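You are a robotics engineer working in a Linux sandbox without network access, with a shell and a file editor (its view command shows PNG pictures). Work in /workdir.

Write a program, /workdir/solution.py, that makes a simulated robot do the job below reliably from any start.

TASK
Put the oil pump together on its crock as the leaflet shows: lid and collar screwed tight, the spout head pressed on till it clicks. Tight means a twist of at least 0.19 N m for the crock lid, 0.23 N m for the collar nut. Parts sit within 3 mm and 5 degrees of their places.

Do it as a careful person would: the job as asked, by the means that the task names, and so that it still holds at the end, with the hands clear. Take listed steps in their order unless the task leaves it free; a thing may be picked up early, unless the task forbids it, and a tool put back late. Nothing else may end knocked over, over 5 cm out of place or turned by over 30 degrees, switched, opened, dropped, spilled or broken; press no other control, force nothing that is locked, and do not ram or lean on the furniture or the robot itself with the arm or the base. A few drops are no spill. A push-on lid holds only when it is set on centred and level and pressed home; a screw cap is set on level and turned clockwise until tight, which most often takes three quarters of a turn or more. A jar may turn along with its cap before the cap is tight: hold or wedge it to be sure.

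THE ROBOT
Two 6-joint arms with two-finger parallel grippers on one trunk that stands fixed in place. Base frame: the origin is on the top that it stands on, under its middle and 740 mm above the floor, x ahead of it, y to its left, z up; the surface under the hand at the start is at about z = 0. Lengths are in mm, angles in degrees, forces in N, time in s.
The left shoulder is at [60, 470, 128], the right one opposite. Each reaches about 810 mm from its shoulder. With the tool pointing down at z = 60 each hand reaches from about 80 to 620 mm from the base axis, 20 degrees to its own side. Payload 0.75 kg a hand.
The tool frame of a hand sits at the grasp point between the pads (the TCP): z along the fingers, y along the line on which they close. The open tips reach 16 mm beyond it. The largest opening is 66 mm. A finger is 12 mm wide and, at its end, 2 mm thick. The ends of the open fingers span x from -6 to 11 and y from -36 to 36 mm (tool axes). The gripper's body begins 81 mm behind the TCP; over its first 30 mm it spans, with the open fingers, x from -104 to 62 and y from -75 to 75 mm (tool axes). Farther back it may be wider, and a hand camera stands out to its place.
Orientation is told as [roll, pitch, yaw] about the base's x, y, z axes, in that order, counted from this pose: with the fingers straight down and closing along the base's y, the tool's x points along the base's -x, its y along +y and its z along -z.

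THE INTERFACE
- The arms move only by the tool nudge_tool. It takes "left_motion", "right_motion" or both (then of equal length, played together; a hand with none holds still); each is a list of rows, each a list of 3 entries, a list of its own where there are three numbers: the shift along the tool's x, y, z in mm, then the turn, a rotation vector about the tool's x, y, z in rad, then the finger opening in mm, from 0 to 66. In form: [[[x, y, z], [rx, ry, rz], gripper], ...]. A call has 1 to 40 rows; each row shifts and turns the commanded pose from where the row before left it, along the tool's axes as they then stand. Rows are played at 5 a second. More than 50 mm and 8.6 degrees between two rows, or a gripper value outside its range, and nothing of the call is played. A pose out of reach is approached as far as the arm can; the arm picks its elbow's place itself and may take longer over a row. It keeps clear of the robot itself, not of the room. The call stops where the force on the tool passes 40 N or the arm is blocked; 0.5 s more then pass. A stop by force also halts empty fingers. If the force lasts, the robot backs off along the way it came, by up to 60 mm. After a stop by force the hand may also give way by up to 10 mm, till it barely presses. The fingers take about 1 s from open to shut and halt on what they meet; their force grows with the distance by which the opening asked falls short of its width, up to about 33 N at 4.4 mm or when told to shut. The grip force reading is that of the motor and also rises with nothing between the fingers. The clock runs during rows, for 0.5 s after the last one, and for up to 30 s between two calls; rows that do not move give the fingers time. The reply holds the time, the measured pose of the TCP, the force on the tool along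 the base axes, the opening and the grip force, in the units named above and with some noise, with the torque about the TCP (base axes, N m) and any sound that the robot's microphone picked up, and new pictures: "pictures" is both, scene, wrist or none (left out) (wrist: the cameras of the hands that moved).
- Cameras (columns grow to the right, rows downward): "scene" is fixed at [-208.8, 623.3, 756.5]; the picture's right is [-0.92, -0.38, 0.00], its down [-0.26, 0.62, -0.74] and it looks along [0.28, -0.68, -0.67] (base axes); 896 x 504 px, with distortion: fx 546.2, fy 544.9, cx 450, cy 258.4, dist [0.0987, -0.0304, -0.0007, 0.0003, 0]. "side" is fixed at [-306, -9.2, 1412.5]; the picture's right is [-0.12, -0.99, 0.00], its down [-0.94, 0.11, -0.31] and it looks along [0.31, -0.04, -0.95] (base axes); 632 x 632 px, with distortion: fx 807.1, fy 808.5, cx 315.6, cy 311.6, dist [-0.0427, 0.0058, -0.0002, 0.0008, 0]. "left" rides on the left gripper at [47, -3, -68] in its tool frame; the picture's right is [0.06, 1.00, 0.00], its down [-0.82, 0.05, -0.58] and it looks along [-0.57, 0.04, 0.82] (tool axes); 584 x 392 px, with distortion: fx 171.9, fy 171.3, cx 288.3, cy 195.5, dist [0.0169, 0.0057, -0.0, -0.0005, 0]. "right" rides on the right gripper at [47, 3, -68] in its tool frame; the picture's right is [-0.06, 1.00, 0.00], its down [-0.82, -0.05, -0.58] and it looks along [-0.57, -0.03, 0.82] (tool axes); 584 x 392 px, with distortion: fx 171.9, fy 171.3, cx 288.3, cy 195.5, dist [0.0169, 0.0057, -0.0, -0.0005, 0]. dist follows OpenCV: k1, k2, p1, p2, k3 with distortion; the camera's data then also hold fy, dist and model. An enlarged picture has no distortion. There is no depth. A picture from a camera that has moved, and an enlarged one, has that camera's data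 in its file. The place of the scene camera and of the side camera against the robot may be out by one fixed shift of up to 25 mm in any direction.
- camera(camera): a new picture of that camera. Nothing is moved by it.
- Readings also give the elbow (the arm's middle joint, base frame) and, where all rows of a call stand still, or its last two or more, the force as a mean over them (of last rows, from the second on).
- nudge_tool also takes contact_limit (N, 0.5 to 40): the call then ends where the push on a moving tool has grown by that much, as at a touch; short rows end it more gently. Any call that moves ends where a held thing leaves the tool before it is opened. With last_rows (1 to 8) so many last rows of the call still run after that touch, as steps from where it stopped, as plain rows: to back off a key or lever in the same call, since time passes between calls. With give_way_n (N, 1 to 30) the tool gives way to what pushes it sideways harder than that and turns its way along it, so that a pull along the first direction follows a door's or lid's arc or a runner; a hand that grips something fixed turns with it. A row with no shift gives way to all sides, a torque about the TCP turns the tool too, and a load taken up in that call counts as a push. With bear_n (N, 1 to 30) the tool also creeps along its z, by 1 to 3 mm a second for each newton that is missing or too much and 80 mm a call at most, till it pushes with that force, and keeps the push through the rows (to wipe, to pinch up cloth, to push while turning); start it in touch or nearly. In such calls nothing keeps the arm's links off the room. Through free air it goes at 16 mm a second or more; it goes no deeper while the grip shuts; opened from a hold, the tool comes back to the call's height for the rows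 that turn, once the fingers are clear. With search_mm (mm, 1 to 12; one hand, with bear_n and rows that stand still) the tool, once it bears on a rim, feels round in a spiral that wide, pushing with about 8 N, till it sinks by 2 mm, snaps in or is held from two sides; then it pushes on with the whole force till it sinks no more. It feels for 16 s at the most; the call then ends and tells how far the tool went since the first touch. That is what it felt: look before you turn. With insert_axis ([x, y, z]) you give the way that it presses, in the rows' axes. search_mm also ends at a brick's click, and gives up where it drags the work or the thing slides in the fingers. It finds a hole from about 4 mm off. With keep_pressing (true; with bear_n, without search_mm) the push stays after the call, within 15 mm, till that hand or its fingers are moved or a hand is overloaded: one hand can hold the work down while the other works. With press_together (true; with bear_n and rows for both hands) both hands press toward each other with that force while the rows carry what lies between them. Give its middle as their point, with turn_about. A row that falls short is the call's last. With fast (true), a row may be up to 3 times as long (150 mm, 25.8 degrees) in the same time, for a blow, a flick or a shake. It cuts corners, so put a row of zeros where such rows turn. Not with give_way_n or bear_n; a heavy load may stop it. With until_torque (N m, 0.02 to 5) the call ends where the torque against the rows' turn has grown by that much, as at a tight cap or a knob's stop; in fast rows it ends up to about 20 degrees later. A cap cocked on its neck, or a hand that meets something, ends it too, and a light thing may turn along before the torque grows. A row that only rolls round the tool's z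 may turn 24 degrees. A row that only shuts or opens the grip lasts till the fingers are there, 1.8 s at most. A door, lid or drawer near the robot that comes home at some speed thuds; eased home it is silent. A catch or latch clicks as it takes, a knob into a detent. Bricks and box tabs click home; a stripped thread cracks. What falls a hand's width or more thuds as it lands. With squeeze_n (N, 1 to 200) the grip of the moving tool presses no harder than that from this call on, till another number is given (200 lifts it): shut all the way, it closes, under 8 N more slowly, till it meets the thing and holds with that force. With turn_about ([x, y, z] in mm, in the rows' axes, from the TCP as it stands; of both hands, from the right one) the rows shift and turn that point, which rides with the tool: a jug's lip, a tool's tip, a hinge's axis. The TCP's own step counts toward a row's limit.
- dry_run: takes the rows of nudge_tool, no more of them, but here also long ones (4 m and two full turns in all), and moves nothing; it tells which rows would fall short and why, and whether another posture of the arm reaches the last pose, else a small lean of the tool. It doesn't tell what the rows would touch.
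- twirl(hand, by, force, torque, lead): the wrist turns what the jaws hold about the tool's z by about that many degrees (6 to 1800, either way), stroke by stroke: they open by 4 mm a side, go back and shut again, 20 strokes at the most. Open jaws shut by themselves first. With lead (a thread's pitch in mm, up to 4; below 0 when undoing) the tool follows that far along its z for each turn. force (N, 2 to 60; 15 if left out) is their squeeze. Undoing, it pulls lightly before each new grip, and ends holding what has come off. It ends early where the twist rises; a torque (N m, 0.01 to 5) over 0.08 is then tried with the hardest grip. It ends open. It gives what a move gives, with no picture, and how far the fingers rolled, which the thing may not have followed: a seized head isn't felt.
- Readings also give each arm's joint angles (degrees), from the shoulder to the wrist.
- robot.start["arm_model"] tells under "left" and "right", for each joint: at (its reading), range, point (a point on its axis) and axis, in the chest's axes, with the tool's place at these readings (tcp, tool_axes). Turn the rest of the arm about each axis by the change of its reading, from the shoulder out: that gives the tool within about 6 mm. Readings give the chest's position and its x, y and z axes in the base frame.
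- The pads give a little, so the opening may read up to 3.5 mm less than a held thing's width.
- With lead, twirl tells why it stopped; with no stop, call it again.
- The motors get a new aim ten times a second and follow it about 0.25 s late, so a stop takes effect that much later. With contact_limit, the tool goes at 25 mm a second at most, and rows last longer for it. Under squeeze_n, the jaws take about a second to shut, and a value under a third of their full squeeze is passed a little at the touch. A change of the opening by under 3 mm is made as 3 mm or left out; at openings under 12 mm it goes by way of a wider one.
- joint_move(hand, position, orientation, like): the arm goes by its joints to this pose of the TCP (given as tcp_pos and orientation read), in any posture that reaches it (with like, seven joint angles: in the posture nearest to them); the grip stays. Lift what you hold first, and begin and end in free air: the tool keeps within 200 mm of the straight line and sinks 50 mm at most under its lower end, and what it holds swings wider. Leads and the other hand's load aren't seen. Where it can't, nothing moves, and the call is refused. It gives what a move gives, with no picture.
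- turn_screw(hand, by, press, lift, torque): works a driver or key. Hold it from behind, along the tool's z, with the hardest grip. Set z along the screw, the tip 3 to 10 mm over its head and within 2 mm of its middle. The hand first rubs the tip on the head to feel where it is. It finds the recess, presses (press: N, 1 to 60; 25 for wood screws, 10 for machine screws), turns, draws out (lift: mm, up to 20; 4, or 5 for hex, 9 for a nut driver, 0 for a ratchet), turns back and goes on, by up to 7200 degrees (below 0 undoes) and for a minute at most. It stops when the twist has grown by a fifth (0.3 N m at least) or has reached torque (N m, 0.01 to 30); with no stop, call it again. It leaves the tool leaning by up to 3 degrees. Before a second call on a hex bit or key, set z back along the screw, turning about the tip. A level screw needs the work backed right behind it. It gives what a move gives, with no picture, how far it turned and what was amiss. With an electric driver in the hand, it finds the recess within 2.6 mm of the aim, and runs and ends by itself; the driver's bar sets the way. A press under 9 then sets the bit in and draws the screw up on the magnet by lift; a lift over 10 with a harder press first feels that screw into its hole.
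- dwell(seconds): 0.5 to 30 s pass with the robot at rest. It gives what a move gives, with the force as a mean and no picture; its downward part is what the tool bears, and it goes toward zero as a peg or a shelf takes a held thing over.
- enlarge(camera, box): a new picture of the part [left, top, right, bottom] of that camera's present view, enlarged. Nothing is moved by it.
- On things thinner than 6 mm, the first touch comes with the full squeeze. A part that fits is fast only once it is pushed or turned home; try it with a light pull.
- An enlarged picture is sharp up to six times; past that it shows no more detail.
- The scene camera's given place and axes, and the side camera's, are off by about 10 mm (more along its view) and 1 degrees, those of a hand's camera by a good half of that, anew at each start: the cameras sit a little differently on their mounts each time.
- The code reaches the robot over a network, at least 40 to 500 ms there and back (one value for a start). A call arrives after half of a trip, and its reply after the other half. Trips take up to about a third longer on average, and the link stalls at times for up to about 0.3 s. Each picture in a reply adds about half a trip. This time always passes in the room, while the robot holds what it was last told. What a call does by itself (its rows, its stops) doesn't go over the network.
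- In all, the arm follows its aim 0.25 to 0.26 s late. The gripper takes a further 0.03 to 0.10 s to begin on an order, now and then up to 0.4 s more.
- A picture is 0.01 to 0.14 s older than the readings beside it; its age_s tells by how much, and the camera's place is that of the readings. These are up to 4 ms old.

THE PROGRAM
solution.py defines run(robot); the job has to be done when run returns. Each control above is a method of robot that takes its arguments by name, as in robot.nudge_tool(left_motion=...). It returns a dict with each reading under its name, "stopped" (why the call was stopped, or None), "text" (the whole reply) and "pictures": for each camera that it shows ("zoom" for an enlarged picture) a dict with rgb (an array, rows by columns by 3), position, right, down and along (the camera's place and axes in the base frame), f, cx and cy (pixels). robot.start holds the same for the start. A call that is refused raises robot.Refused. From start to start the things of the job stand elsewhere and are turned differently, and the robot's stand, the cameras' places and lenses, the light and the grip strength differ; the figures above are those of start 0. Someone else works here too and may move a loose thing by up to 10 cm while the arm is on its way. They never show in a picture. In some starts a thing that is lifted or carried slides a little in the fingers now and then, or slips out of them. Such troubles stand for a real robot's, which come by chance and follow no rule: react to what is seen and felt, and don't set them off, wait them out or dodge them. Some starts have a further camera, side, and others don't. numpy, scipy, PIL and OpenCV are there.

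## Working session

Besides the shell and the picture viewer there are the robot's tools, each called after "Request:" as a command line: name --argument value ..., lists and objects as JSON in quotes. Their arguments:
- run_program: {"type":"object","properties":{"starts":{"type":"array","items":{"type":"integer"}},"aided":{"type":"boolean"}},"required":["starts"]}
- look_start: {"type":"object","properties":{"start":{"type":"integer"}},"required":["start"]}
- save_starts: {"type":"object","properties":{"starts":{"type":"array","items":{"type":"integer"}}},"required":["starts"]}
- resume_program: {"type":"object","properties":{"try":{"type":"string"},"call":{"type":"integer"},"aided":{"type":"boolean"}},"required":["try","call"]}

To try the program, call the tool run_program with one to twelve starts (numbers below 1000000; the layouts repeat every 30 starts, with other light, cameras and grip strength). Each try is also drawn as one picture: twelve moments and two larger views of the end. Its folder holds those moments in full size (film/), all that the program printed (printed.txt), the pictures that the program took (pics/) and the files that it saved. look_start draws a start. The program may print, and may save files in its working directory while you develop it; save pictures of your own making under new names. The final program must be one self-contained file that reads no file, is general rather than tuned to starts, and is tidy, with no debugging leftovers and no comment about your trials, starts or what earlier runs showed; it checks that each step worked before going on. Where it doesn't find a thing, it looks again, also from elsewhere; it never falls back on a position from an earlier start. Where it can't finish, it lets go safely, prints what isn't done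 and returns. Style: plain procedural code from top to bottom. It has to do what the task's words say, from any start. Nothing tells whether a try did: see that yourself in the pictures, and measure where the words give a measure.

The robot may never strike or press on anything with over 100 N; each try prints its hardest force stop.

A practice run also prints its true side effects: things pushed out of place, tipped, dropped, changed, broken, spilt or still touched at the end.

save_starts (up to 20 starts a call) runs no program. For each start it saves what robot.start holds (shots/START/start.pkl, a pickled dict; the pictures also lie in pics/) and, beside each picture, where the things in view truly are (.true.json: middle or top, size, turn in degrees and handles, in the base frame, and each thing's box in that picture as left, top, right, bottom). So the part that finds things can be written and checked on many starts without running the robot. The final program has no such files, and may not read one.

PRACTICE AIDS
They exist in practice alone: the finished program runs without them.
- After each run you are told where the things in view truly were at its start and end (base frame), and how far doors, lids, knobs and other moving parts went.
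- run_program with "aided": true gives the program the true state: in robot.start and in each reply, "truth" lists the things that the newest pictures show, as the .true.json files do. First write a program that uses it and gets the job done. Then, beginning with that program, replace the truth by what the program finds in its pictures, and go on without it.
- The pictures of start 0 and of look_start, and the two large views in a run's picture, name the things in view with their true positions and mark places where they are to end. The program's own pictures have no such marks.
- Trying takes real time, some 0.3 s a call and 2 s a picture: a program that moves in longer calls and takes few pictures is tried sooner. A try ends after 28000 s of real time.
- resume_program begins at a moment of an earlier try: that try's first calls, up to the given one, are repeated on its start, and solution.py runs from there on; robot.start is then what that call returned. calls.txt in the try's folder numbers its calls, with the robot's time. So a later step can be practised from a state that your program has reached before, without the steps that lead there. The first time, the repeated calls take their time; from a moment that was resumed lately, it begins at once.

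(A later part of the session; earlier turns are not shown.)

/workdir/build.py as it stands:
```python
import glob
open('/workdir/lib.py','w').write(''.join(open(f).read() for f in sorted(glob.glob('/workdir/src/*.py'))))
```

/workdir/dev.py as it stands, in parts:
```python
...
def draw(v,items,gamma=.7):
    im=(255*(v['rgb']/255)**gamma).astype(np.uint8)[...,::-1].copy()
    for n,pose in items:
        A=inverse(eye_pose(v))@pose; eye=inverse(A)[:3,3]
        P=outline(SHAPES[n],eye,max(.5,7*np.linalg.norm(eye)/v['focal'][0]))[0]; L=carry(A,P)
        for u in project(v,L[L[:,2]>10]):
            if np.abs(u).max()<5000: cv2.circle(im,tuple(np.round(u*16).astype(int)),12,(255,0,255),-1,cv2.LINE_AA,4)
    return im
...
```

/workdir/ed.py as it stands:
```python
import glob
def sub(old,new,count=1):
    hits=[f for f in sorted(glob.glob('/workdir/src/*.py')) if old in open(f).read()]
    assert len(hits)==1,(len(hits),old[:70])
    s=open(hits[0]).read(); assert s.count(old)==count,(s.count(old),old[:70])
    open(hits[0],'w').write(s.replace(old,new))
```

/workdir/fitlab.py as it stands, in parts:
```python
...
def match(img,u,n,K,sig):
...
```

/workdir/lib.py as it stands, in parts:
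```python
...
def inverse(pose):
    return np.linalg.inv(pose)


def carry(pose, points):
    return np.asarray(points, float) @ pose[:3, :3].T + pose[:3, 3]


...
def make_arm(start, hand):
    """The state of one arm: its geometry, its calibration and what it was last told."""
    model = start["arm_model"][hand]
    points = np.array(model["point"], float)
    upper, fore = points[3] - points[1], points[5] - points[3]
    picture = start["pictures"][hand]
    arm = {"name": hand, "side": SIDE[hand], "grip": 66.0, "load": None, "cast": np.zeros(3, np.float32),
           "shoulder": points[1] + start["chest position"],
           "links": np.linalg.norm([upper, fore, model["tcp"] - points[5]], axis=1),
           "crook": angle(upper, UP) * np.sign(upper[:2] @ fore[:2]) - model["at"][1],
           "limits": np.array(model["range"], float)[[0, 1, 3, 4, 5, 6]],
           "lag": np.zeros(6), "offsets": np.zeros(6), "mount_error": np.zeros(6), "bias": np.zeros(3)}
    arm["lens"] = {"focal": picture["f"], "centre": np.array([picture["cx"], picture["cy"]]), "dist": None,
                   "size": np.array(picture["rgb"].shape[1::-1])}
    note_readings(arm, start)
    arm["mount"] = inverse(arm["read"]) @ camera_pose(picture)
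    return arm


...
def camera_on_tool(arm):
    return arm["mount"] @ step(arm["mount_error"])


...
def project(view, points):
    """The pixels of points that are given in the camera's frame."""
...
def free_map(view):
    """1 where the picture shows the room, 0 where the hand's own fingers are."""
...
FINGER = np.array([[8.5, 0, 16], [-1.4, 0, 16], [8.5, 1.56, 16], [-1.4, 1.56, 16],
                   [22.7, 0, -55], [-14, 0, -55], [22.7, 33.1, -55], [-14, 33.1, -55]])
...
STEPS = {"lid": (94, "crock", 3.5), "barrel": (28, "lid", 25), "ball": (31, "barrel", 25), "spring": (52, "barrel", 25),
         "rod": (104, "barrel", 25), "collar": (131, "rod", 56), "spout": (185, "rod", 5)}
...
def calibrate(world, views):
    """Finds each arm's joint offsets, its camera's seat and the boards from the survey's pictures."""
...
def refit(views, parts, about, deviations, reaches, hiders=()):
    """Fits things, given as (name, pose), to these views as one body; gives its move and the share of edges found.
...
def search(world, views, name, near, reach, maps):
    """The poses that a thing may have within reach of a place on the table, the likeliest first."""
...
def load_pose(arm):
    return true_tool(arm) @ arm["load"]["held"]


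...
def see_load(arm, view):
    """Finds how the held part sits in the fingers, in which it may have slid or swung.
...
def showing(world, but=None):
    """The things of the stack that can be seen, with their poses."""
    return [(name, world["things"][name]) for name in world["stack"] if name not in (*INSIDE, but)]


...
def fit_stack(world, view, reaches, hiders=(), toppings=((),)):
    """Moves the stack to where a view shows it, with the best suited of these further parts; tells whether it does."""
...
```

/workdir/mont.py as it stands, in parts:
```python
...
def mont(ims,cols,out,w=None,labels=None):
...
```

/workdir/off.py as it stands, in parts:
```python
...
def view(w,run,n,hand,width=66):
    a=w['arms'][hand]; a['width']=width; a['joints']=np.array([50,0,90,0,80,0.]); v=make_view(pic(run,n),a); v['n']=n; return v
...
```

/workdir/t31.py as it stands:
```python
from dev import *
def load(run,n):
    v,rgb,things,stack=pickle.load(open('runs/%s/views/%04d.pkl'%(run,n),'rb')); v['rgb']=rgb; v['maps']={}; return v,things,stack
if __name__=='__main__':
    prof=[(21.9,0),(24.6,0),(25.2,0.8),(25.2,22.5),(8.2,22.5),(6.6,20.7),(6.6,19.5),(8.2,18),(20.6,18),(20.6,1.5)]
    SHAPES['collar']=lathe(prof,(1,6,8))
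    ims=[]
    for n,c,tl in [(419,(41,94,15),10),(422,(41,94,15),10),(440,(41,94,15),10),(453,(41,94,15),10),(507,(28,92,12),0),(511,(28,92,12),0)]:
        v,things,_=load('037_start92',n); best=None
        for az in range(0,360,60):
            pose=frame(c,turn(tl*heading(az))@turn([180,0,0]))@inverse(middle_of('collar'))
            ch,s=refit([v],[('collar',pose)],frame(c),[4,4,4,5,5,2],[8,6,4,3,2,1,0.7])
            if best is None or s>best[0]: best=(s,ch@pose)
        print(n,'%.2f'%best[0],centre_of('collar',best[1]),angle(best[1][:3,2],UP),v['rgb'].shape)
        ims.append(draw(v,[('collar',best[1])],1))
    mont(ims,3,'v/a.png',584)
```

View /workdir/v/a.png

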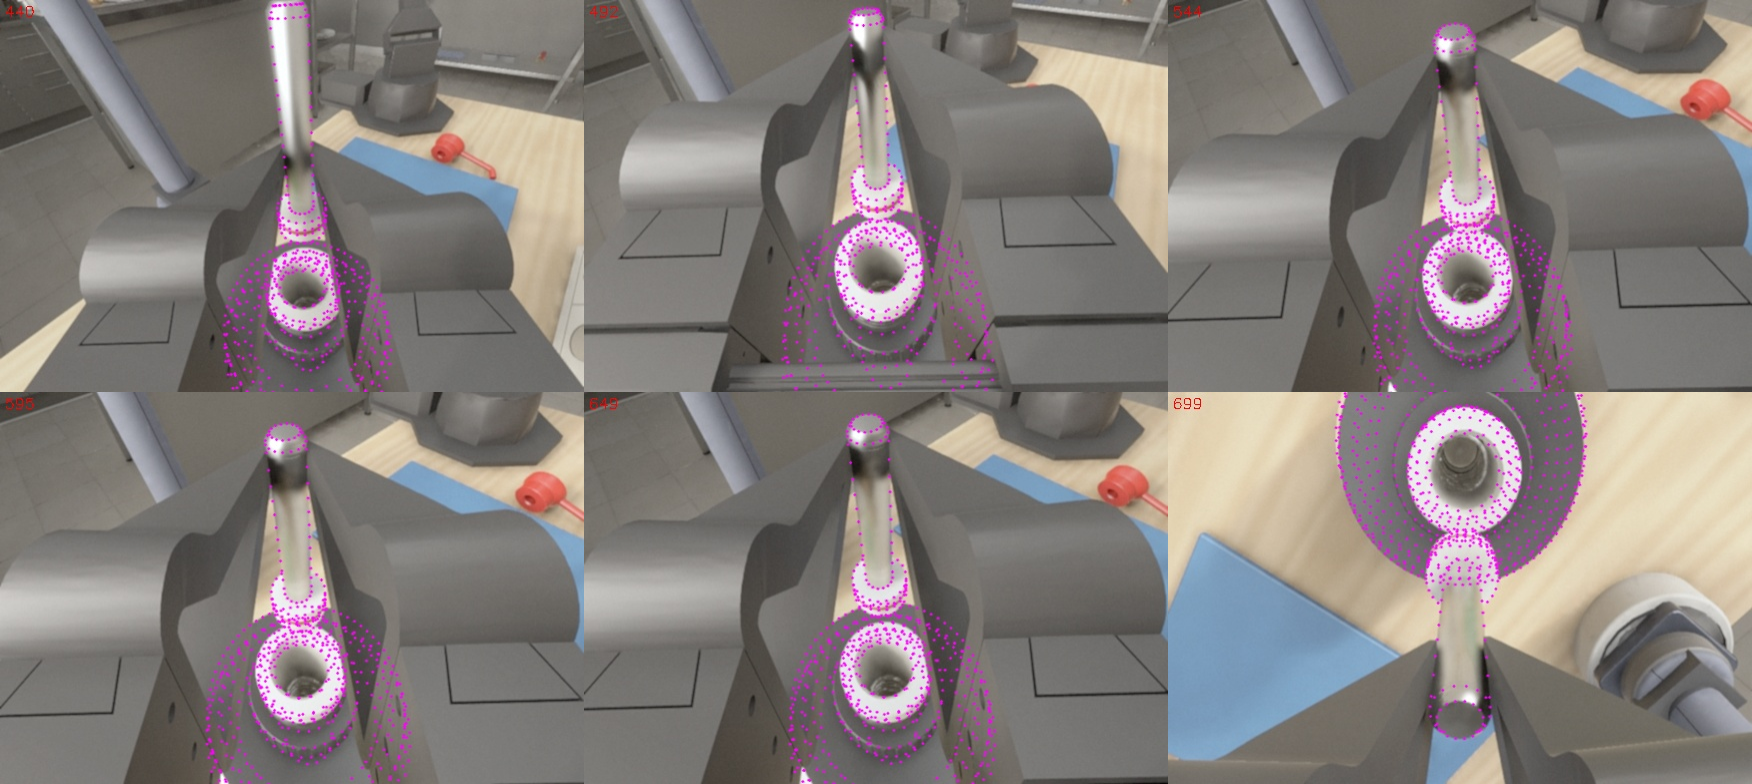

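```bash
cd /workdir && cat > t57.py <<'EOF'
import re,glob
for f in sorted(glob.glob('runs/0[45]*/trace.txt')):
    plan=None
    for l in open(f):
        m=re.search(r'plan (\w+) (\w+) price ([\d.]+) (\w+) depth \d+ lean (\d+) tilt \d+ ([\d.]+)',l)
        if m: plan=m.groups(); done=False; best=None
        m=re.match(r'\[(\d+)\]   fit (crock\S*) \[.*?\] ([\d.]+)',l)
        if m and plan and int(plan[4])>=60 and plan[3]=='straight':
            print(f[5:17],m.group(1),plan[0],plan[1],'lean',plan[4],'h',plan[5],m.group(3)); plan=None
EOF
python t57.py | awk '{print}' | sort -k3,3 -k6,6n | head -120
cat > t58.py <<'EOF'
from t31 import *
ims=[]
for run,n in [('050_start320',440),('050_start320',492),('050_start320',544),('050_start322',311)]:
    v,things,stack=load(run,n); im=v['rgb'][...,::-1].copy(); f=free_map(v)
    c,_=cv2.findContours(np.uint8(f<.5),cv2.RETR_LIST,cv2.CHAIN_APPROX_NONE); cv2.drawContours(im,c,-1,(0,255,0),1)
    T=inverse(camera_on_tool(v['arm']))
    for z in (-55,-62,-69,-76):
        for x in (-30,-14,0,22):
            for y in (0,v['width']/2):
                u=project(dict(v,dist=None),carry(T,np.array([x,y,z],float)))
                if y: cv2.circle(im,tuple(u.astype(int).tolist()),2,(0,0,255),-1); cv2.putText(im,'%d,%d'%(x,z),tuple((u+[3,0]).astype(int).tolist()),0,.35,(0,255,255),1)
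    ims.append(im); print(im.shape,v['width'],v['arm']['mount'][:3,3],v['arm']['mount_error'])
mont(ims,2,'v/a.png',860)
EOF
python t58.py
```

```text
044_start192 188 barrel right lean 60 h 94 0.75
044_start197 230 barrel right lean 60 h 116 0.80
048_start320 198 barrel right lean 60 h 116 0.70
048_start324 180 barrel right lean 60 h 116 0.83
048_start328 187 barrel right lean 60 h 116 0.77
050_start320 220 barrel right lean 72 h 116 0.67
050_start323 248 barrel right lean 72 h 65 0.65
045_start216 215 barrel right lean 84 h 94 0.63
048_start321 203 barrel right lean 84 h 116 0.70
050_start336 214 barrel right lean 84 h 94 0.63
048_start323 600 collar right lean 84 h 14 0.69
040_start161 453 rod right lean 60 h 82 0.71
040_start166 422 rod left lean 72 h 60 0.40
040_start166 478 rod left lean 72 h 60 0.60
040_start152 413 rod right lean 84 h 82 0.79
040_start160 406 rod right lean 84 h 82 0.73
040_start161 428 rod right lean 84 h 82 0.73
040_start163 451 rod right lean 84 h 60 0.53
040_start168 420 rod right lean 84 h 82 0.73
050_start320 440 rod right lean 84 h 44 0.35
050_start320 544 rod right lean 84 h 82 0.38
050_start320 595 rod right lean 84 h 82 0.39
050_start320 649 rod right lean 84 h 82 0.44
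040_start150 420 rod right lean 96 h 82 0.54
040_start153 427 rod right lean 96 h 82 0.55
040_start157 537 rod right lean 96 h 27 0.45
050_start320 492 rod right lean 96 h 82 0.46
040_start157 727 rod right lean 108 h 60 0.64
040_start152 730 spout left lean 60 h 24.5 0.88
040_start160 796 spout left lean 60 h 24.5 0.86
050_start320 961 spout left lean 60 h 24.5 0.83
040_start163 745 spout left lean 72 h 24.5 0.77
048_start320 628 spout left lean 96 h 7 0.78
048_start326 617 spout left lean 96 h 24.5 0.70
040_start166 327 spring right lean 60 h 44 0.86
044_start194 366 spring right lean 60 h 44 0.83
045_start214 291 spring right lean 60 h 44 0.76
045_start219 316 spring right lean 60 h 44 0.79
050_start322 519 spring right lean 60 h 44 0.71
050_start334 296 spring right lean 60 h 44 0.78
044_start197 341 spring right lean 72 h 44 0.74
045_start216 322 spring right lean 72 h 44 0.72
048_start322 293 spring right lean 72 h 44 0.76
048_start324 290 spring right lean 72 h 44 0.85
048_start326 294 spring right lean 72 h 44 0.78
048_start327 296 spring right lean 72 h 44 0.75
050_start322 311 spring right lean 72 h 44 0.75
050_start326 308 spring right lean 72 h 44 0.76
050_start327 303 spring right lean 72 h 44 0.72
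050_start336 325 spring right lean 72 h 44 0.77
(391, 584, 3) 10.8 [ 46.2   2.8 -67.2] [ -0.5   0.    0.2   0.2  -0.3 -14.6]
(391, 584, 3) 10.8 [ 46.2   2.8 -67.2] [ -0.5   0.    0.2   0.2  -0.3 -14.6]
(391, 584, 3) 10.8 [ 46.2   2.8 -67.2] [ -0.5   0.    0.2   0.2  -0.3 -14.6]
(391, 584, 3) 22.0 [ 47.1   2.8 -68.6] [ 0.1 -0.   0.3  2.7 -3.5  0.4]
```

View /workdir/v/a.png

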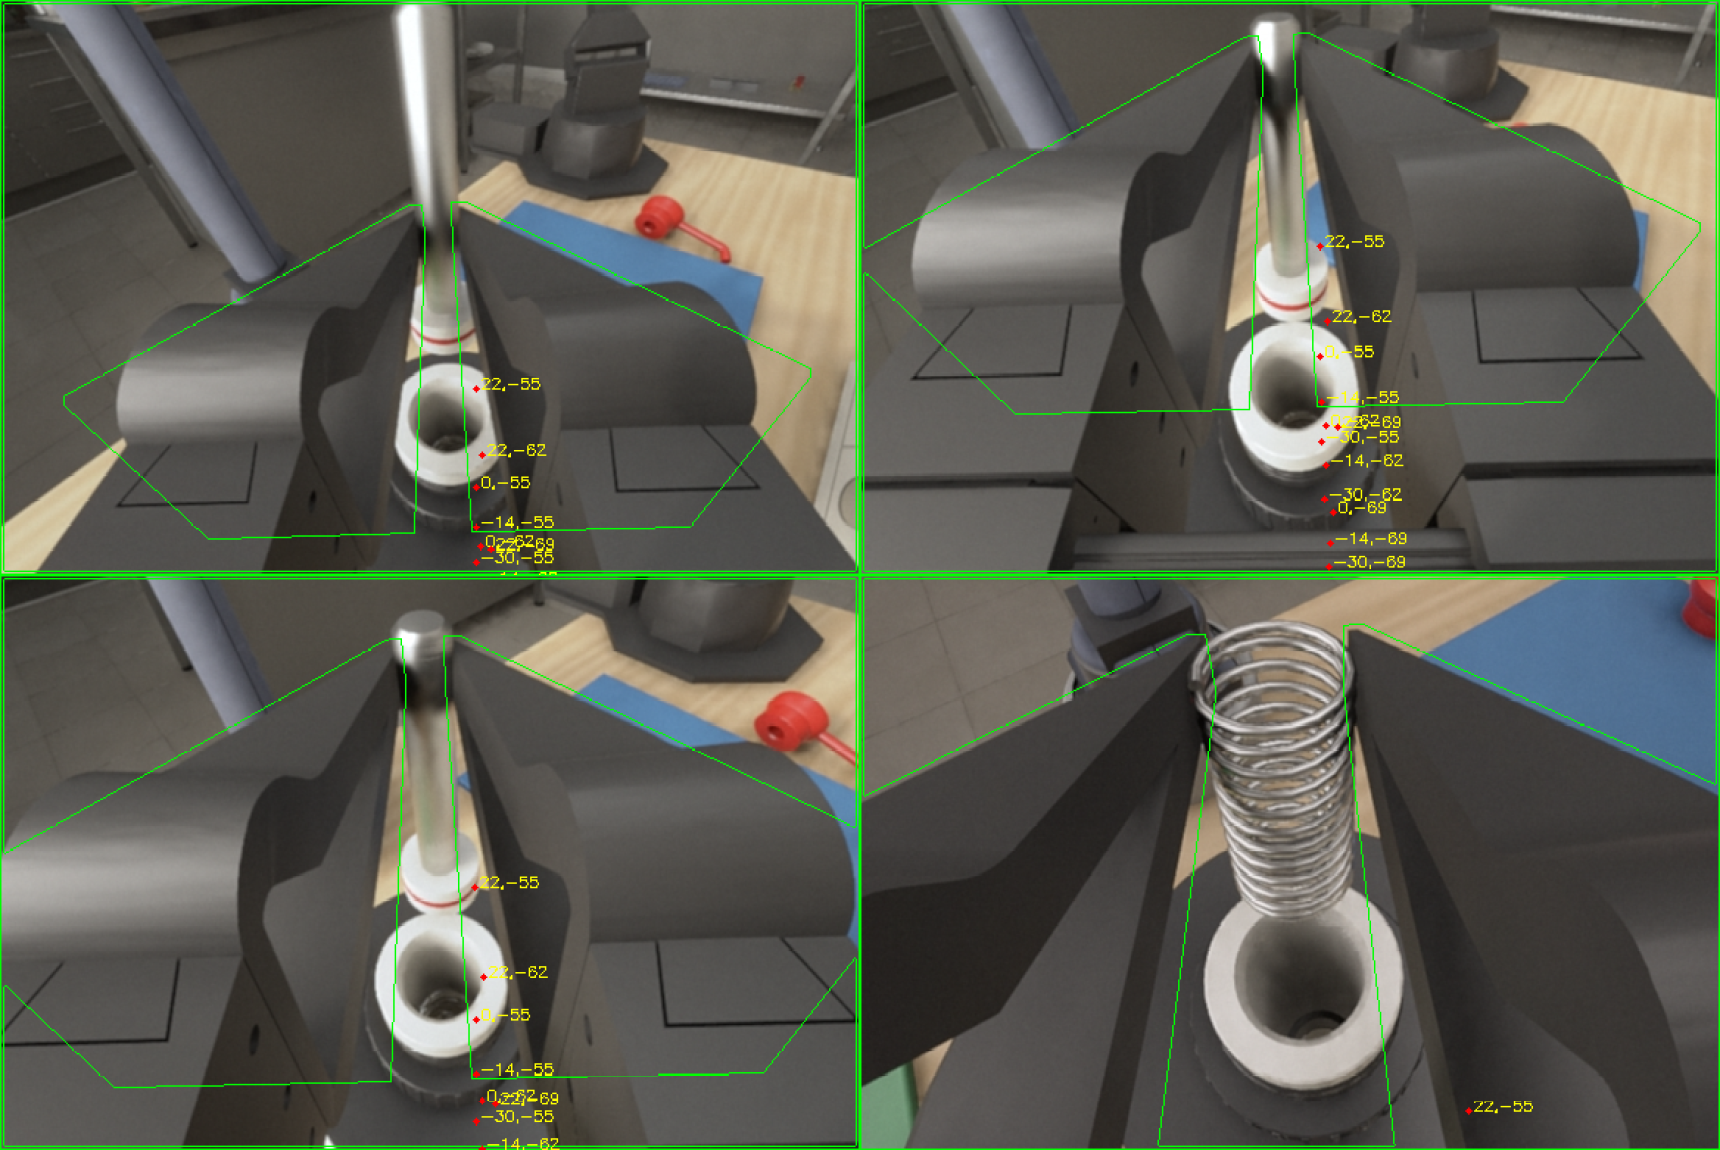

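```bash
cd /workdir && cat > e10.py <<'EOF'
from ed import sub
sub('''            corners = (FINGER + [0, view["width"] / 2, 0]) * [1, sign, 1]
''','''            corners = (FINGER_IN_VIEW + [0, view["width"] / 2, 0]) * [1, sign, 1]
''')
sub('''SHAPES = {
''','''# What a finger hides from the hand's camera: its inner face recedes toward the carrier that it sits on.
FINGER_IN_VIEW = np.vstack([FINGER[:4], [(2, 0, -8), (22.7, 33.1, -55), (-14, 33.1, -55), (22.7, 2.7, -55), (-14, 2.7, -55)],
                            [(x, y, -75) for x in (-14, 15) for y in (11, 50)]])
SHAPES = {
''')
EOF
cp -r src src_bak13; python e10.py; python build.py
cat > t59.py <<'EOF'
from t31 import *
import re,subprocess
NEW=lib.FINGER_IN_VIEW
L=[l.split() for l in subprocess.check_output(['python','t57.py'],text=True).split('\n') if l]
L=[l for l in L if l[2]=='rod']+[l for l in L if l[2]!='rod'][::3]
ims=[]
for l in L:
    run,n,name=l[0],int(l[1]),l[2]; out=[]
    for M in (lib.FINGER,NEW):
        lib.FINGER_IN_VIEW=M
        v,things,stack=load(run,n); arm=v['arm']; w={'things':things,'stack':stack,'last seen':{}}
        if 'grasped' not in arm['load']: break
        z0=things['crock'][:3,3].copy(); lib.see_load(arm,v); hid=[(name,lib.load_pose(arm))]
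        S=[]; old=lib.refit
        def rf(*a,**k):
            r=old(*a,**k); S.append(r[1]); return r
        lib.refit=rf; ok=lib.fit_stack(w,v,[5,4,3,2,1],hid); lib.refit=old
        base=STEPS[name][1]; c,s=lib.refit([v],[(base,things[base])],things[base],[.01]*3+[1,1,.5],[3,2,1,.5],hid+lib.showing(w,base))
        out.append('%.2f %s base %.2f %s held %s'%(max(S),things['crock'][:3,3]-z0,s,(c@things[base])[:3,3],hid[0][1][:3,3]))
    print(run,n,name,l[5],l[7],' ==> '.join(out),flush=True)
    if run=='050_start320' and name=='rod' or run=='040_start157':
        im=draw(v,lib.showing(w)[-1:]+hid,1); c,_=cv2.findContours(np.uint8(free_map(v)<.5),cv2.RETR_LIST,cv2.CHAIN_APPROX_NONE); cv2.drawContours(im,c,-1,(0,255,0),1); ims.append(im)
mont(ims[:6],3,'v/a.png',584)
EOF
time python t59.py
```

```text
040_start150 420 rod 96 82 0.54 [ 0.3  0.9 -1.5] base 0.44 [198.7 -24.9  30.5] held [179.5  -7.9 168.2] ==> 0.62 [ 0.5  0.6 -0.6] base 0.45 [198.9 -25.   31.2] held [179.3  -7.8 168.2]
040_start152 413 rod 84 82 0.79 [ 1.1 -1.5 -0.5] base 0.56 [191.1 -16.9  28.8] held [170.7  -7.5 167.8] ==> 0.79 [ 1.2 -1.5 -0.4] base 0.62 [191.2 -16.9  29.3] held [170.9  -7.7 168.3]
040_start153 427 rod 96 82 0.55 [-0.4  1.2 -0.5] base 0.52 [190.3 -24.5  31.5] held [213.4 -16.3 166.3] ==> 0.70 [-0.6  1.   0.4] base 0.56 [190.2 -24.7  32. ] held [213.3 -16.3 166.3]
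040_start157 537 rod 96 27 0.50 [5.  0.7 3. ] base 0.36 [191.1 -24.8  33.7] held [169.9  -4.1 165.9] ==> 0.64 [1.5 0.2 0.7] base 0.41 [189.6 -24.8  32.2] held [169.6  -3.7 165.7]
040_start157 727 rod 108 60 0.64 [ 2.  -1.5  1.6] base 0.55 [190.2 -27.4  32.2] held [206.1 -16.6 172.3] ==> 0.71 [ 2.1 -1.6  1.6] base 0.56 [190.1 -27.5  32.3] held [206.9 -16.2 172.1]
040_start160 406 rod 84 82 0.73 [-0.7 -0.6 -0.4] base 0.56 [192.7 -23.1  29.3] held [171.4 -14.  167.9] ==> 0.72 [-0.8 -0.6 -0.6] base 0.59 [192.7 -23.1  29.5] held [171.2 -14.1 167.7]Traceback (most recent call last):
  File "/workdir/t59.py", line 12, in <module>
    if 'grasped' not in arm['load']: break
       ^^^^^^^^^^^^^^^^^^^^^^^^^^^^
TypeError: argument of type 'NoneType' is not iterable

real	0m2.683s
user	0m2.808s
sys	0m0.056s
```

View /workdir/v/a.png

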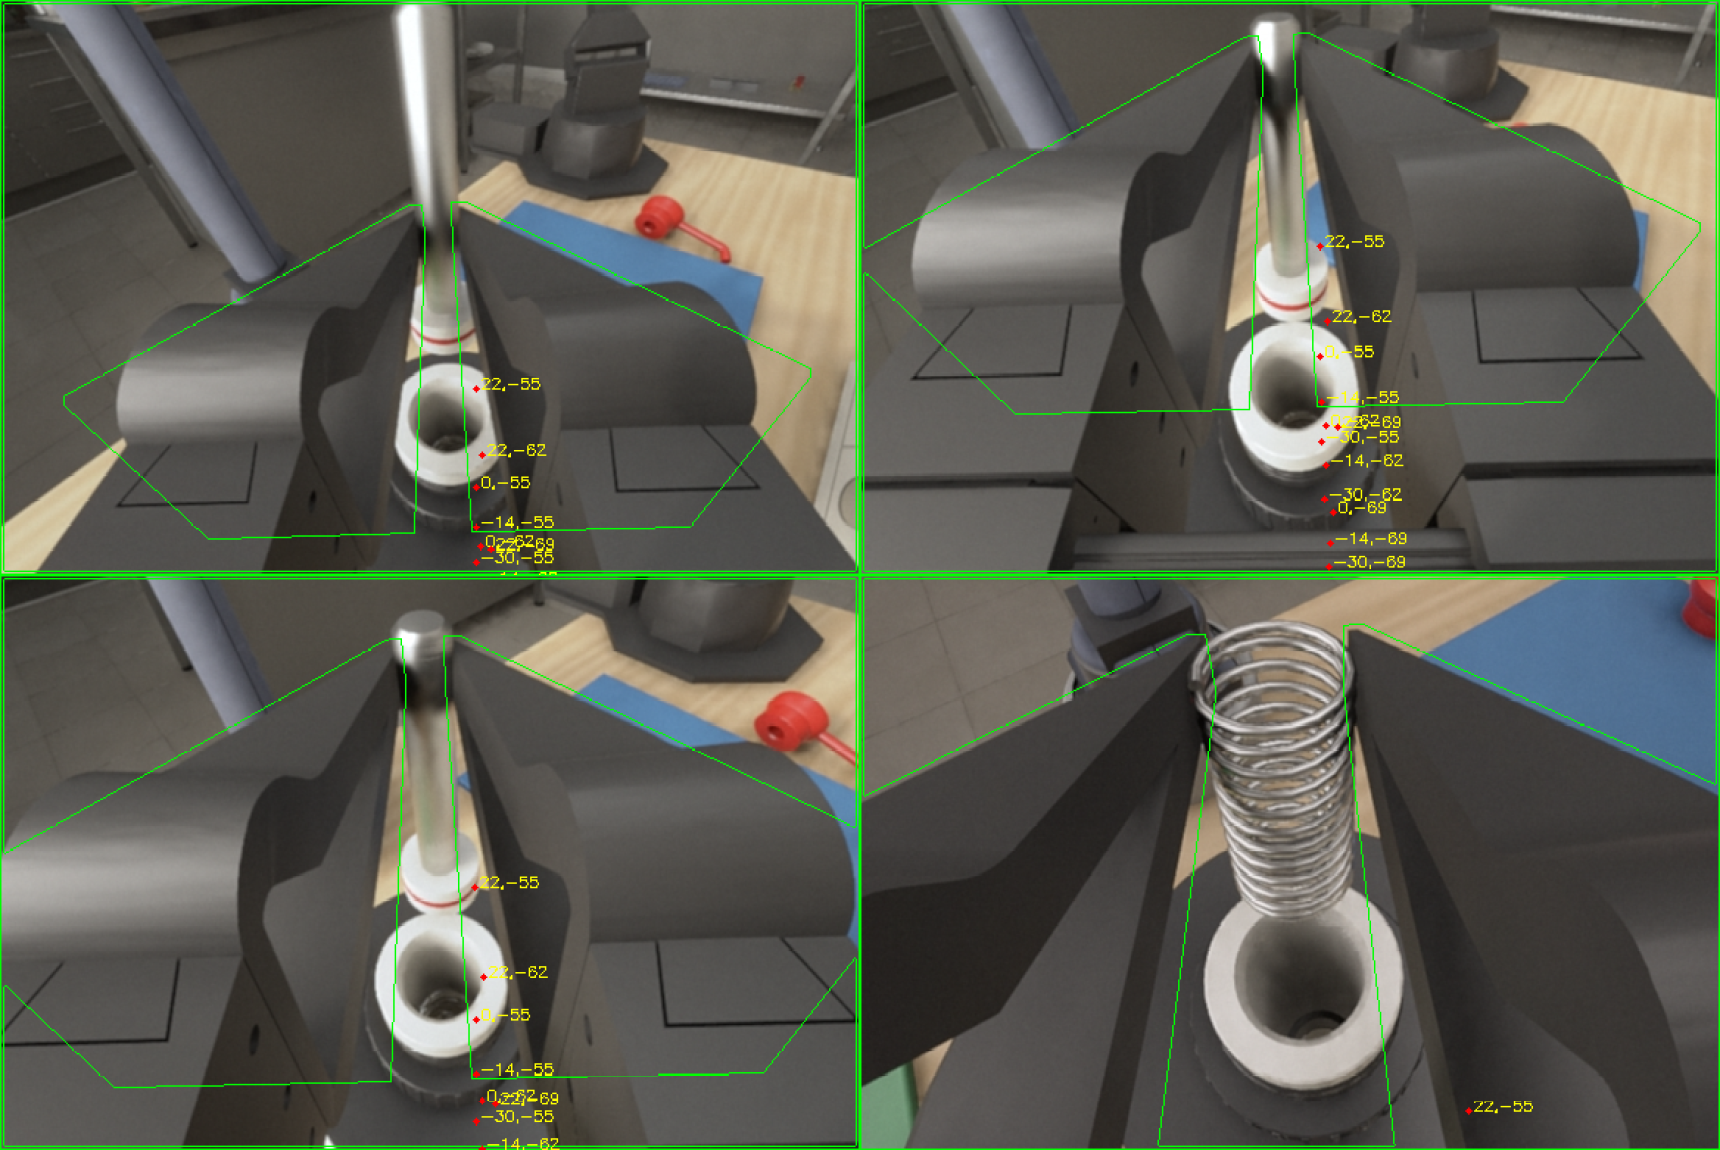

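```bash
cd /workdir && sed -i "s/if 'grasped' not in arm\['load'\]: break/if not arm['load'] or 'grasped' not in arm['load']: break/" t59.py && time python t59.py | cut -c1-230
```

```text
040_start150 420 rod 96 82 0.54 [ 0.3  0.9 -1.5] base 0.44 [198.7 -24.9  30.5] held [179.5  -7.9 168.2] ==> 0.62 [ 0.5  0.6 -0.6] base 0.45 [198.9 -25.   31.2] held [179.3  -7.8 168.2]
040_start152 413 rod 84 82 0.79 [ 1.1 -1.5 -0.5] base 0.56 [191.1 -16.9  28.8] held [170.7  -7.5 167.8] ==> 0.79 [ 1.2 -1.5 -0.4] base 0.62 [191.2 -16.9  29.3] held [170.9  -7.7 168.3]
040_start153 427 rod 96 82 0.55 [-0.4  1.2 -0.5] base 0.52 [190.3 -24.5  31.5] held [213.4 -16.3 166.3] ==> 0.70 [-0.6  1.   0.4] base 0.56 [190.2 -24.7  32. ] held [213.3 -16.3 166.3]
040_start157 537 rod 96 27 0.50 [5.  0.7 3. ] base 0.36 [191.1 -24.8  33.7] held [169.9  -4.1 165.9] ==> 0.64 [1.5 0.2 0.7] base 0.41 [189.6 -24.8  32.2] held [169.6  -3.7 165.7]
040_start157 727 rod 108 60 0.64 [ 2.  -1.5  1.6] base 0.55 [190.2 -27.4  32.2] held [206.1 -16.6 172.3] ==> 0.71 [ 2.1 -1.6  1.6] base 0.56 [190.1 -27.5  32.3] held [206.9 -16.2 172.1]
040_start160 406 rod 84 82 0.73 [-0.7 -0.6 -0.4] base 0.56 [192.7 -23.1  29.3] held [171.4 -14.  167.9] ==> 0.72 [-0.8 -0.6 -0.6] base 0.59 [192.7 -23.1  29.5] held [171.2 -14.1 167.7]
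040_start161 428 rod 84 82 
040_start161 453 rod 60 82 0.71 [-1.3 -0.8  0.1] base 0.56 [193.5 -22.5  32. ] held [217.5 -29.3 168.9] ==> 0.71 [-1.3 -0.8  0.2] base 0.63 [193.5 -22.5  32.1] held [217.5 -29.3 168.9]
040_start163 451 rod 84 60 0.61 [-2.7 -0.2 -2.5] base 0.39 [190.7 -23.4  27.8] held [175.4  -7.6 163.4] ==> 0.61 [-2.5 -0.4 -1.9] base 0.46 [190.9 -23.5  28.4] held [175.3  -7.7 163.5]
040_start166 422 rod 72 60 0.42 [0. 0. 0.] base 0.44 [189.9 -25.2  30.5] held [169.3 -10.8 163.4] ==> 0.70 [ 1.3  1.1 -1.2] base 0.43 [189.6 -25.1  30. ] held [169.2 -10.8 163.4]
040_start166 478 rod 72 60 0.60 [2.5 0.8 0.9] base 0.58 [190.3 -25.2  30.8] held [172.4 -11.6 170.5] ==> 0.72 [2.5 0.8 0.8] base 0.55 [190.3 -25.2  30.8] held [171.5 -10.9 169.2]
040_start168 420 rod 84 82 0.74 [-0.1 -0.9 -1.9] base 0.60 [186.  -24.7  27.5] held [163.8 -14.6 163.7] ==> 0.80 [-0.1 -0.9 -1.9] base 0.64 [186.1 -24.7  27.8] held [162.5 -14.1 163.8]
050_start320 440 rod 84 44 0.35 [0. 0. 0.] base 0.38 [186.2 -17.8  30.3] held [171.6  -1.3 168. ] ==> 0.54 [-3.8  2.1 -3.2] base 0.42 [184.4 -17.1  27.3] held [170.6  -0.2 166.3]
050_start320 492 rod 96 82 0.47 [0. 0. 0.] base 0.37 [186.7 -19.1  31.4] held [173.3  -1.6 165.7] ==> 0.56 [-1.7  1.2 -0.1] base 0.34 [186.5 -19.1  31. ] held [173.2  -1.6 165.7]
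050_start320 544 rod 84 82 0.44 [0. 0. 0.] base 0.28 [186.6 -19.4  30.5] held [169.7  -3.5 164. ] ==> 0.52 [-2.1  0.1 -0.3] base 0.37 [186.3 -19.8  30.2] held [169.7  -3.6 164.1]
050_start320 595 rod 84 82 0.42 [0. 0. 0.] base 0.32 [186.5 -19.7  30.8] held [169.8  -4.8 162.2] ==> 0.51 [-2.4 -0.1 -1.2] base 0.32 [186.  -19.9  29.5] held [169.8  -4.8 162.2]
050_start320 649 rod 84 82 0.44 [0. 0. 0.] base 0.35 [186.6 -19.6  30.8] held [165.4  -2.2 165.3] ==> 0.54 [-2.3  0.2 -1.2] base 0.38 [186.3 -19.7  30.1] held [165.4  -2.2 165.5]
040_start152 730 spout 60 24.5 0.88 [0.4 1.  0.6] base 0.67 [190.  -25.  106.5] held [171.5 -53.3 214.2] ==> 0.88 [0.4 1.  0.6] base 0.67 [190.  -25.  106.5] held [171.5 -53.3 214.2]
040_start166 327 spring 60 44 0.86 [ 0.9 -0.2  0.4] base 0.76 [188.6 -25.6  30.7] held [165.9 -21.7 159.6] ==> 0.85 [ 0.9 -0.2  0.5] base 0.76 [188.5 -25.6  30.6] held [165.4 -22.  159.7]
044_start197 230 barrel 60 116 0.80 [-0.7 -0.5  1.4] base 0.70 [187.9 -24.4  97.5] held [219.2 -35.3 157. ] ==> 0.80 [-0.7 -0.5  1.4] base 0.71 [187.9 -24.4  97.4] held [219.2 -35.3 156.9]
045_start216 215 barrel 84 94 0.63 [0.3 0.2 0.7] base 0.50 [195.  -24.7  96.8] held [164.8 -12.9 158.1] ==> 0.65 [0.5 0.4 1.1] base 0.54 [195.3 -24.4  97.7] held [164.8 -12.9 158.1]
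048_start320 198 barrel 60 116 0.70 [ 0.2 -0.3 -0.4] base 0.63 [186.7 -18.5  95.6] held [153.9  -7.2 156.9] ==> 0.71 [ 0.2 -0.3 -0.3] base 0.64 [186.7 -18.5  95.6] held [153.9  -7.2 156.9]
048_start322 293 spring 72 44 0.76 [-0.8  0.4  0.9] base 0.66 [194.4 -20.8  31. ] held [174.  -10.1 161.7] ==> 0.76 [-0.7  0.5  1. ] base 0.66 [194.5 -20.8  31.1] held [174.6  -9.1 161.6]
048_start324 290 spring 72 44 0.85 [ 0.7 -1.3 -0.2] base 0.73 [185.4 -15.8  29.6] held [162.4 -10.3 164. ] ==> 0.84 [ 0.7 -1.3 -0.3] base 0.73 [185.4 -15.8  29.6] held [162.4 -10.3 164. ]
048_start327 296 spring 72 44 0.75 [-0.   0.3  1. ] base 0.64 [191.9 -18.6  31.8] held [168.7 -11.4 162.8] ==> 0.77 [0.2 0.3 1.3] base 0.66 [192.  -18.6  31.9] held [168.8 -11.4 162.8]
050_start320 961 spout 60 24.5 0.83 [ 0.7 -1.1  1.5] base 0.61 [192.1 -19.4 108.5] held [173.  -48.7 216.2] ==> 0.83 [ 0.7 -1.1  1.5] base 0.61 [192.1 -19.4 108.5] held [173.  -48.7 216.2]
050_start323 248 barrel 72 65 0.65 [-0.4  0.6  2.4] base 0.59 [192.3 -21.3  97.5] held [161.5 -10.5 155.3] ==> 0.65 [-0.4  0.6  2.2] base 0.59 [192.3 -21.3  97.3] held [161.5 -10.5 155.3]
050_start334 296 spring 60 44 0.78 [ 0.8 -0.7  0.3] base 0.73 [183.7 -20.2  30.6] held [159.7 -16.  164. ] ==> 0.78 [ 0.8 -0.7  0.4] base 0.74 [183.7 -20.2  30.5] held [159.7 -16.  164. ]
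real	0m11.517s
user	0m11.582s
sys	0m0.083s
```

View /workdir/v/a.png

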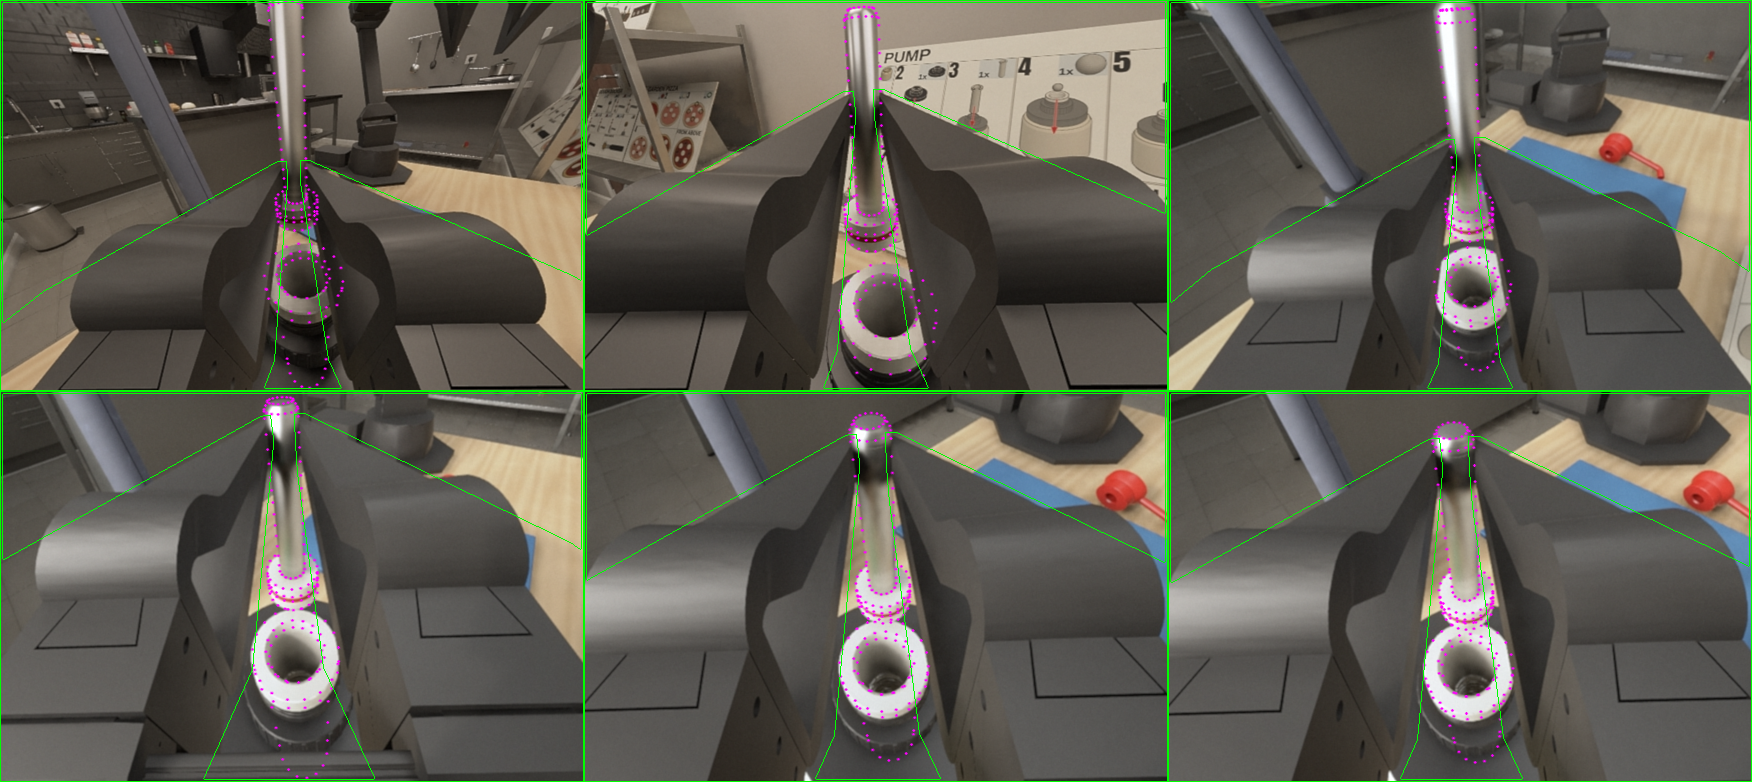

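```bash
cd /workdir && python - <<'EOF'
from ed import sub
sub('''FINGER_IN_VIEW = np.vstack([FINGER[:4], [(2, 0, -8), (22.7, 33.1, -55), (-14, 33.1, -55), (22.7, 2.7, -55), (-14, 2.7, -55)],
                            [(x, y, -75) for x in (-14, 15) for y in (11, 50)]])''','''FINGER_IN_VIEW = np.vstack([FINGER[:4], FINGER[6:], FINGER[4:6] + [0, 3.8, 0], [2, 0, -3],
                            [(x, y, -75) for x in (-14, 15) for y in (12, 50)]])''')
EOF
python build.py; python t59.py | grep " rod " | sed 's/base.*==>/==>/' | cut -c1-150
cat > t60.py <<'EOF'
from t31 import *
import glob
NEW=lib.FINGER_IN_VIEW
for run in ('050_start330','050_start320'):
    ns=sorted(int(f[-8:-4]) for f in glob.glob('runs/%s/views/*.pkl'%run))[:22]
    for M in (lib.FINGER,NEW):
        lib.FINGER_IN_VIEW=M; V=[load(run,n)[0] for n in ns]; arms={v['arm']['name']:v['arm'] for v in V}
        for v in V: v['arm']=arms[v['arm']['name']]
        w={'arms':arms,'things':{},'stack':['crock']}; lib.calibrate(w,V)
        print(run,*['%s %s'%(np.round(a['offsets'],2).tolist(),a['mount_error']) for a in arms.values()],w['things']['blue'][:3,3],flush=True)
EOF
time python t60.py
```

```text
040_start150 420 rod 96 82 0.54 [ 0.3  0.9 -1.5] ==> 0.63 [ 0.3  0.6 -1.1] base 0.38 [197.2 -24.   28.8] held [177.8  -7.  167.8]
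040_start152 413 rod 84 82 0.79 [ 1.1 -1.5 -0.5] ==> 0.79 [ 1.1 -1.6 -0.6] base 0.63 [191.2 -17.   29.3] held [170.9  -7.7 168.5]
040_start153 427 rod 96 82 0.55 [-0.4  1.2 -0.5] ==> 0.70 [-0.6  0.9  0.5] base 0.55 [190.2 -24.6  32. ] held [213.3 -16.3 166.3]
040_start157 537 rod 96 27 0.50 [5.  0.7 3. ] ==> 0.60 [ 3.4 -0.2  2.5] base 0.43 [190.2 -25.1  33.3] held [169.7  -4.  166. ]
040_start157 727 rod 108 60 0.64 [ 2.  -1.5  1.6] ==> 0.73 [ 2.1 -1.5  1.6] base 0.60 [190.1 -27.5  32.3] held [206.8 -16.3 172. ]
040_start160 406 rod 84 82 0.73 [-0.7 -0.6 -0.4] ==> 0.74 [-0.9 -0.6 -0.8] base 0.64 [192.7 -23.1  29.4] held [171.2 -14.1 167.6]
040_start161 428 rod 84 82 
040_start161 453 rod 60 82 0.71 [-1.3 -0.8  0.1] ==> 0.72 [-1.3 -0.9  0.4] base 0.63 [193.5 -22.5  32.2] held [217.5 -29.3 168.7]
040_start163 451 rod 84 60 0.61 [-2.7 -0.2 -2.5] ==> 0.62 [-1.3 -0.7  0.5] base 0.49 [191.4 -23.7  29.9] held [176.6  -8.4 165.4]
040_start166 422 rod 72 60 0.42 [0. 0. 0.] ==> 0.70 [ 1.1  1.1 -1.3] base 0.42 [189.4 -25.1  29.6] held [169.2 -10.8 163.5]
040_start166 478 rod 72 60 0.60 [2.5 0.8 0.9] ==> 0.70 [2.5 0.9 0.8] base 0.58 [190.3 -25.2  30.7] held [171.8 -11.1 169.4]
040_start168 420 rod 84 82 0.74 [-0.1 -0.9 -1.9] ==> 0.78 [-0.3 -1.  -2.3] base 0.61 [186.1 -24.7  27.6] held [162.4 -14.1 163.7]
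050_start320 440 rod 84 44 0.35 [0. 0. 0.] ==> 0.51 [-2.7  1.3 -0.7] base 0.41 [185.2 -17.8  29.2] held [171.7  -1.3 168. ]
050_start320 492 rod 96 82 0.47 [0. 0. 0.] ==> 0.55 [-1.6  1.   0.4] base 0.41 [186.6 -19.2  31.5] held [173.2  -1.6 165.7]
050_start320 544 rod 84 82 0.44 [0. 0. 0.] ==> 0.51 [-2.1 -0.  -0.1] base 0.39 [186.4 -19.9  30.4] held [169.6  -3.5 164. ]
050_start320 595 rod 84 82 0.42 [0. 0. 0.] ==> 0.54 [-2.3 -0.2 -0.8] base 0.38 [186.1 -19.9  29.9] held [169.7  -4.8 162.2]
050_start320 649 rod 84 82 0.44 [0. 0. 0.] ==> 0.55 [-2.3  0.2 -1.2] base 0.38 [186.3 -19.7  30.1] held [165.5  -2.3 165.6]
050_start330 [-1.16, 0.1, 0.01, 2.86, -0.07, -0.54] [-0.5 -0.1  0.6 -0.9  4.   1.3] [0.49, -0.61, -0.14, -2.36, -1.35, 1.54] [ 0.1  0.  -0.4 -1.8  8.4 -6.3] [169.1 218.2   0. ]
050_start330 [-1.14, 0.12, 0.0, 2.86, -0.06, -0.55] [-0.5 -0.1  0.6 -0.9  4.   1.3] [0.5, -0.64, -0.12, -2.36, -1.35, 1.54] [ 0.1  0.  -0.4 -1.8  8.4 -6.3] [169.  218.2   0. ]
050_start320 [0.42, -0.36, 0.16, -3.29, 0.63, -1.16] [-0.3 -0.1 -0.1  4.2  3.3 -5. ] [-1.13, 0.08, -0.58, 2.33, 1.9, -0.72] [ -0.5   0.    0.2   0.2  -0.3 -14.6] [166.  224.6   0. ]
050_start320 [0.42, -0.36, 0.15, -3.29, 0.63, -1.17] [-0.3 -0.1 -0.1  4.2  3.3 -4.9] [-1.11, 0.07, -0.58, 2.32, 1.89, -0.71] [ -0.5   0.    0.2   0.2  -0.3 -14.6] [166.  224.6   0. ]
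real	0m10.332s
user	0m10.483s
sys	0m0.044s
```

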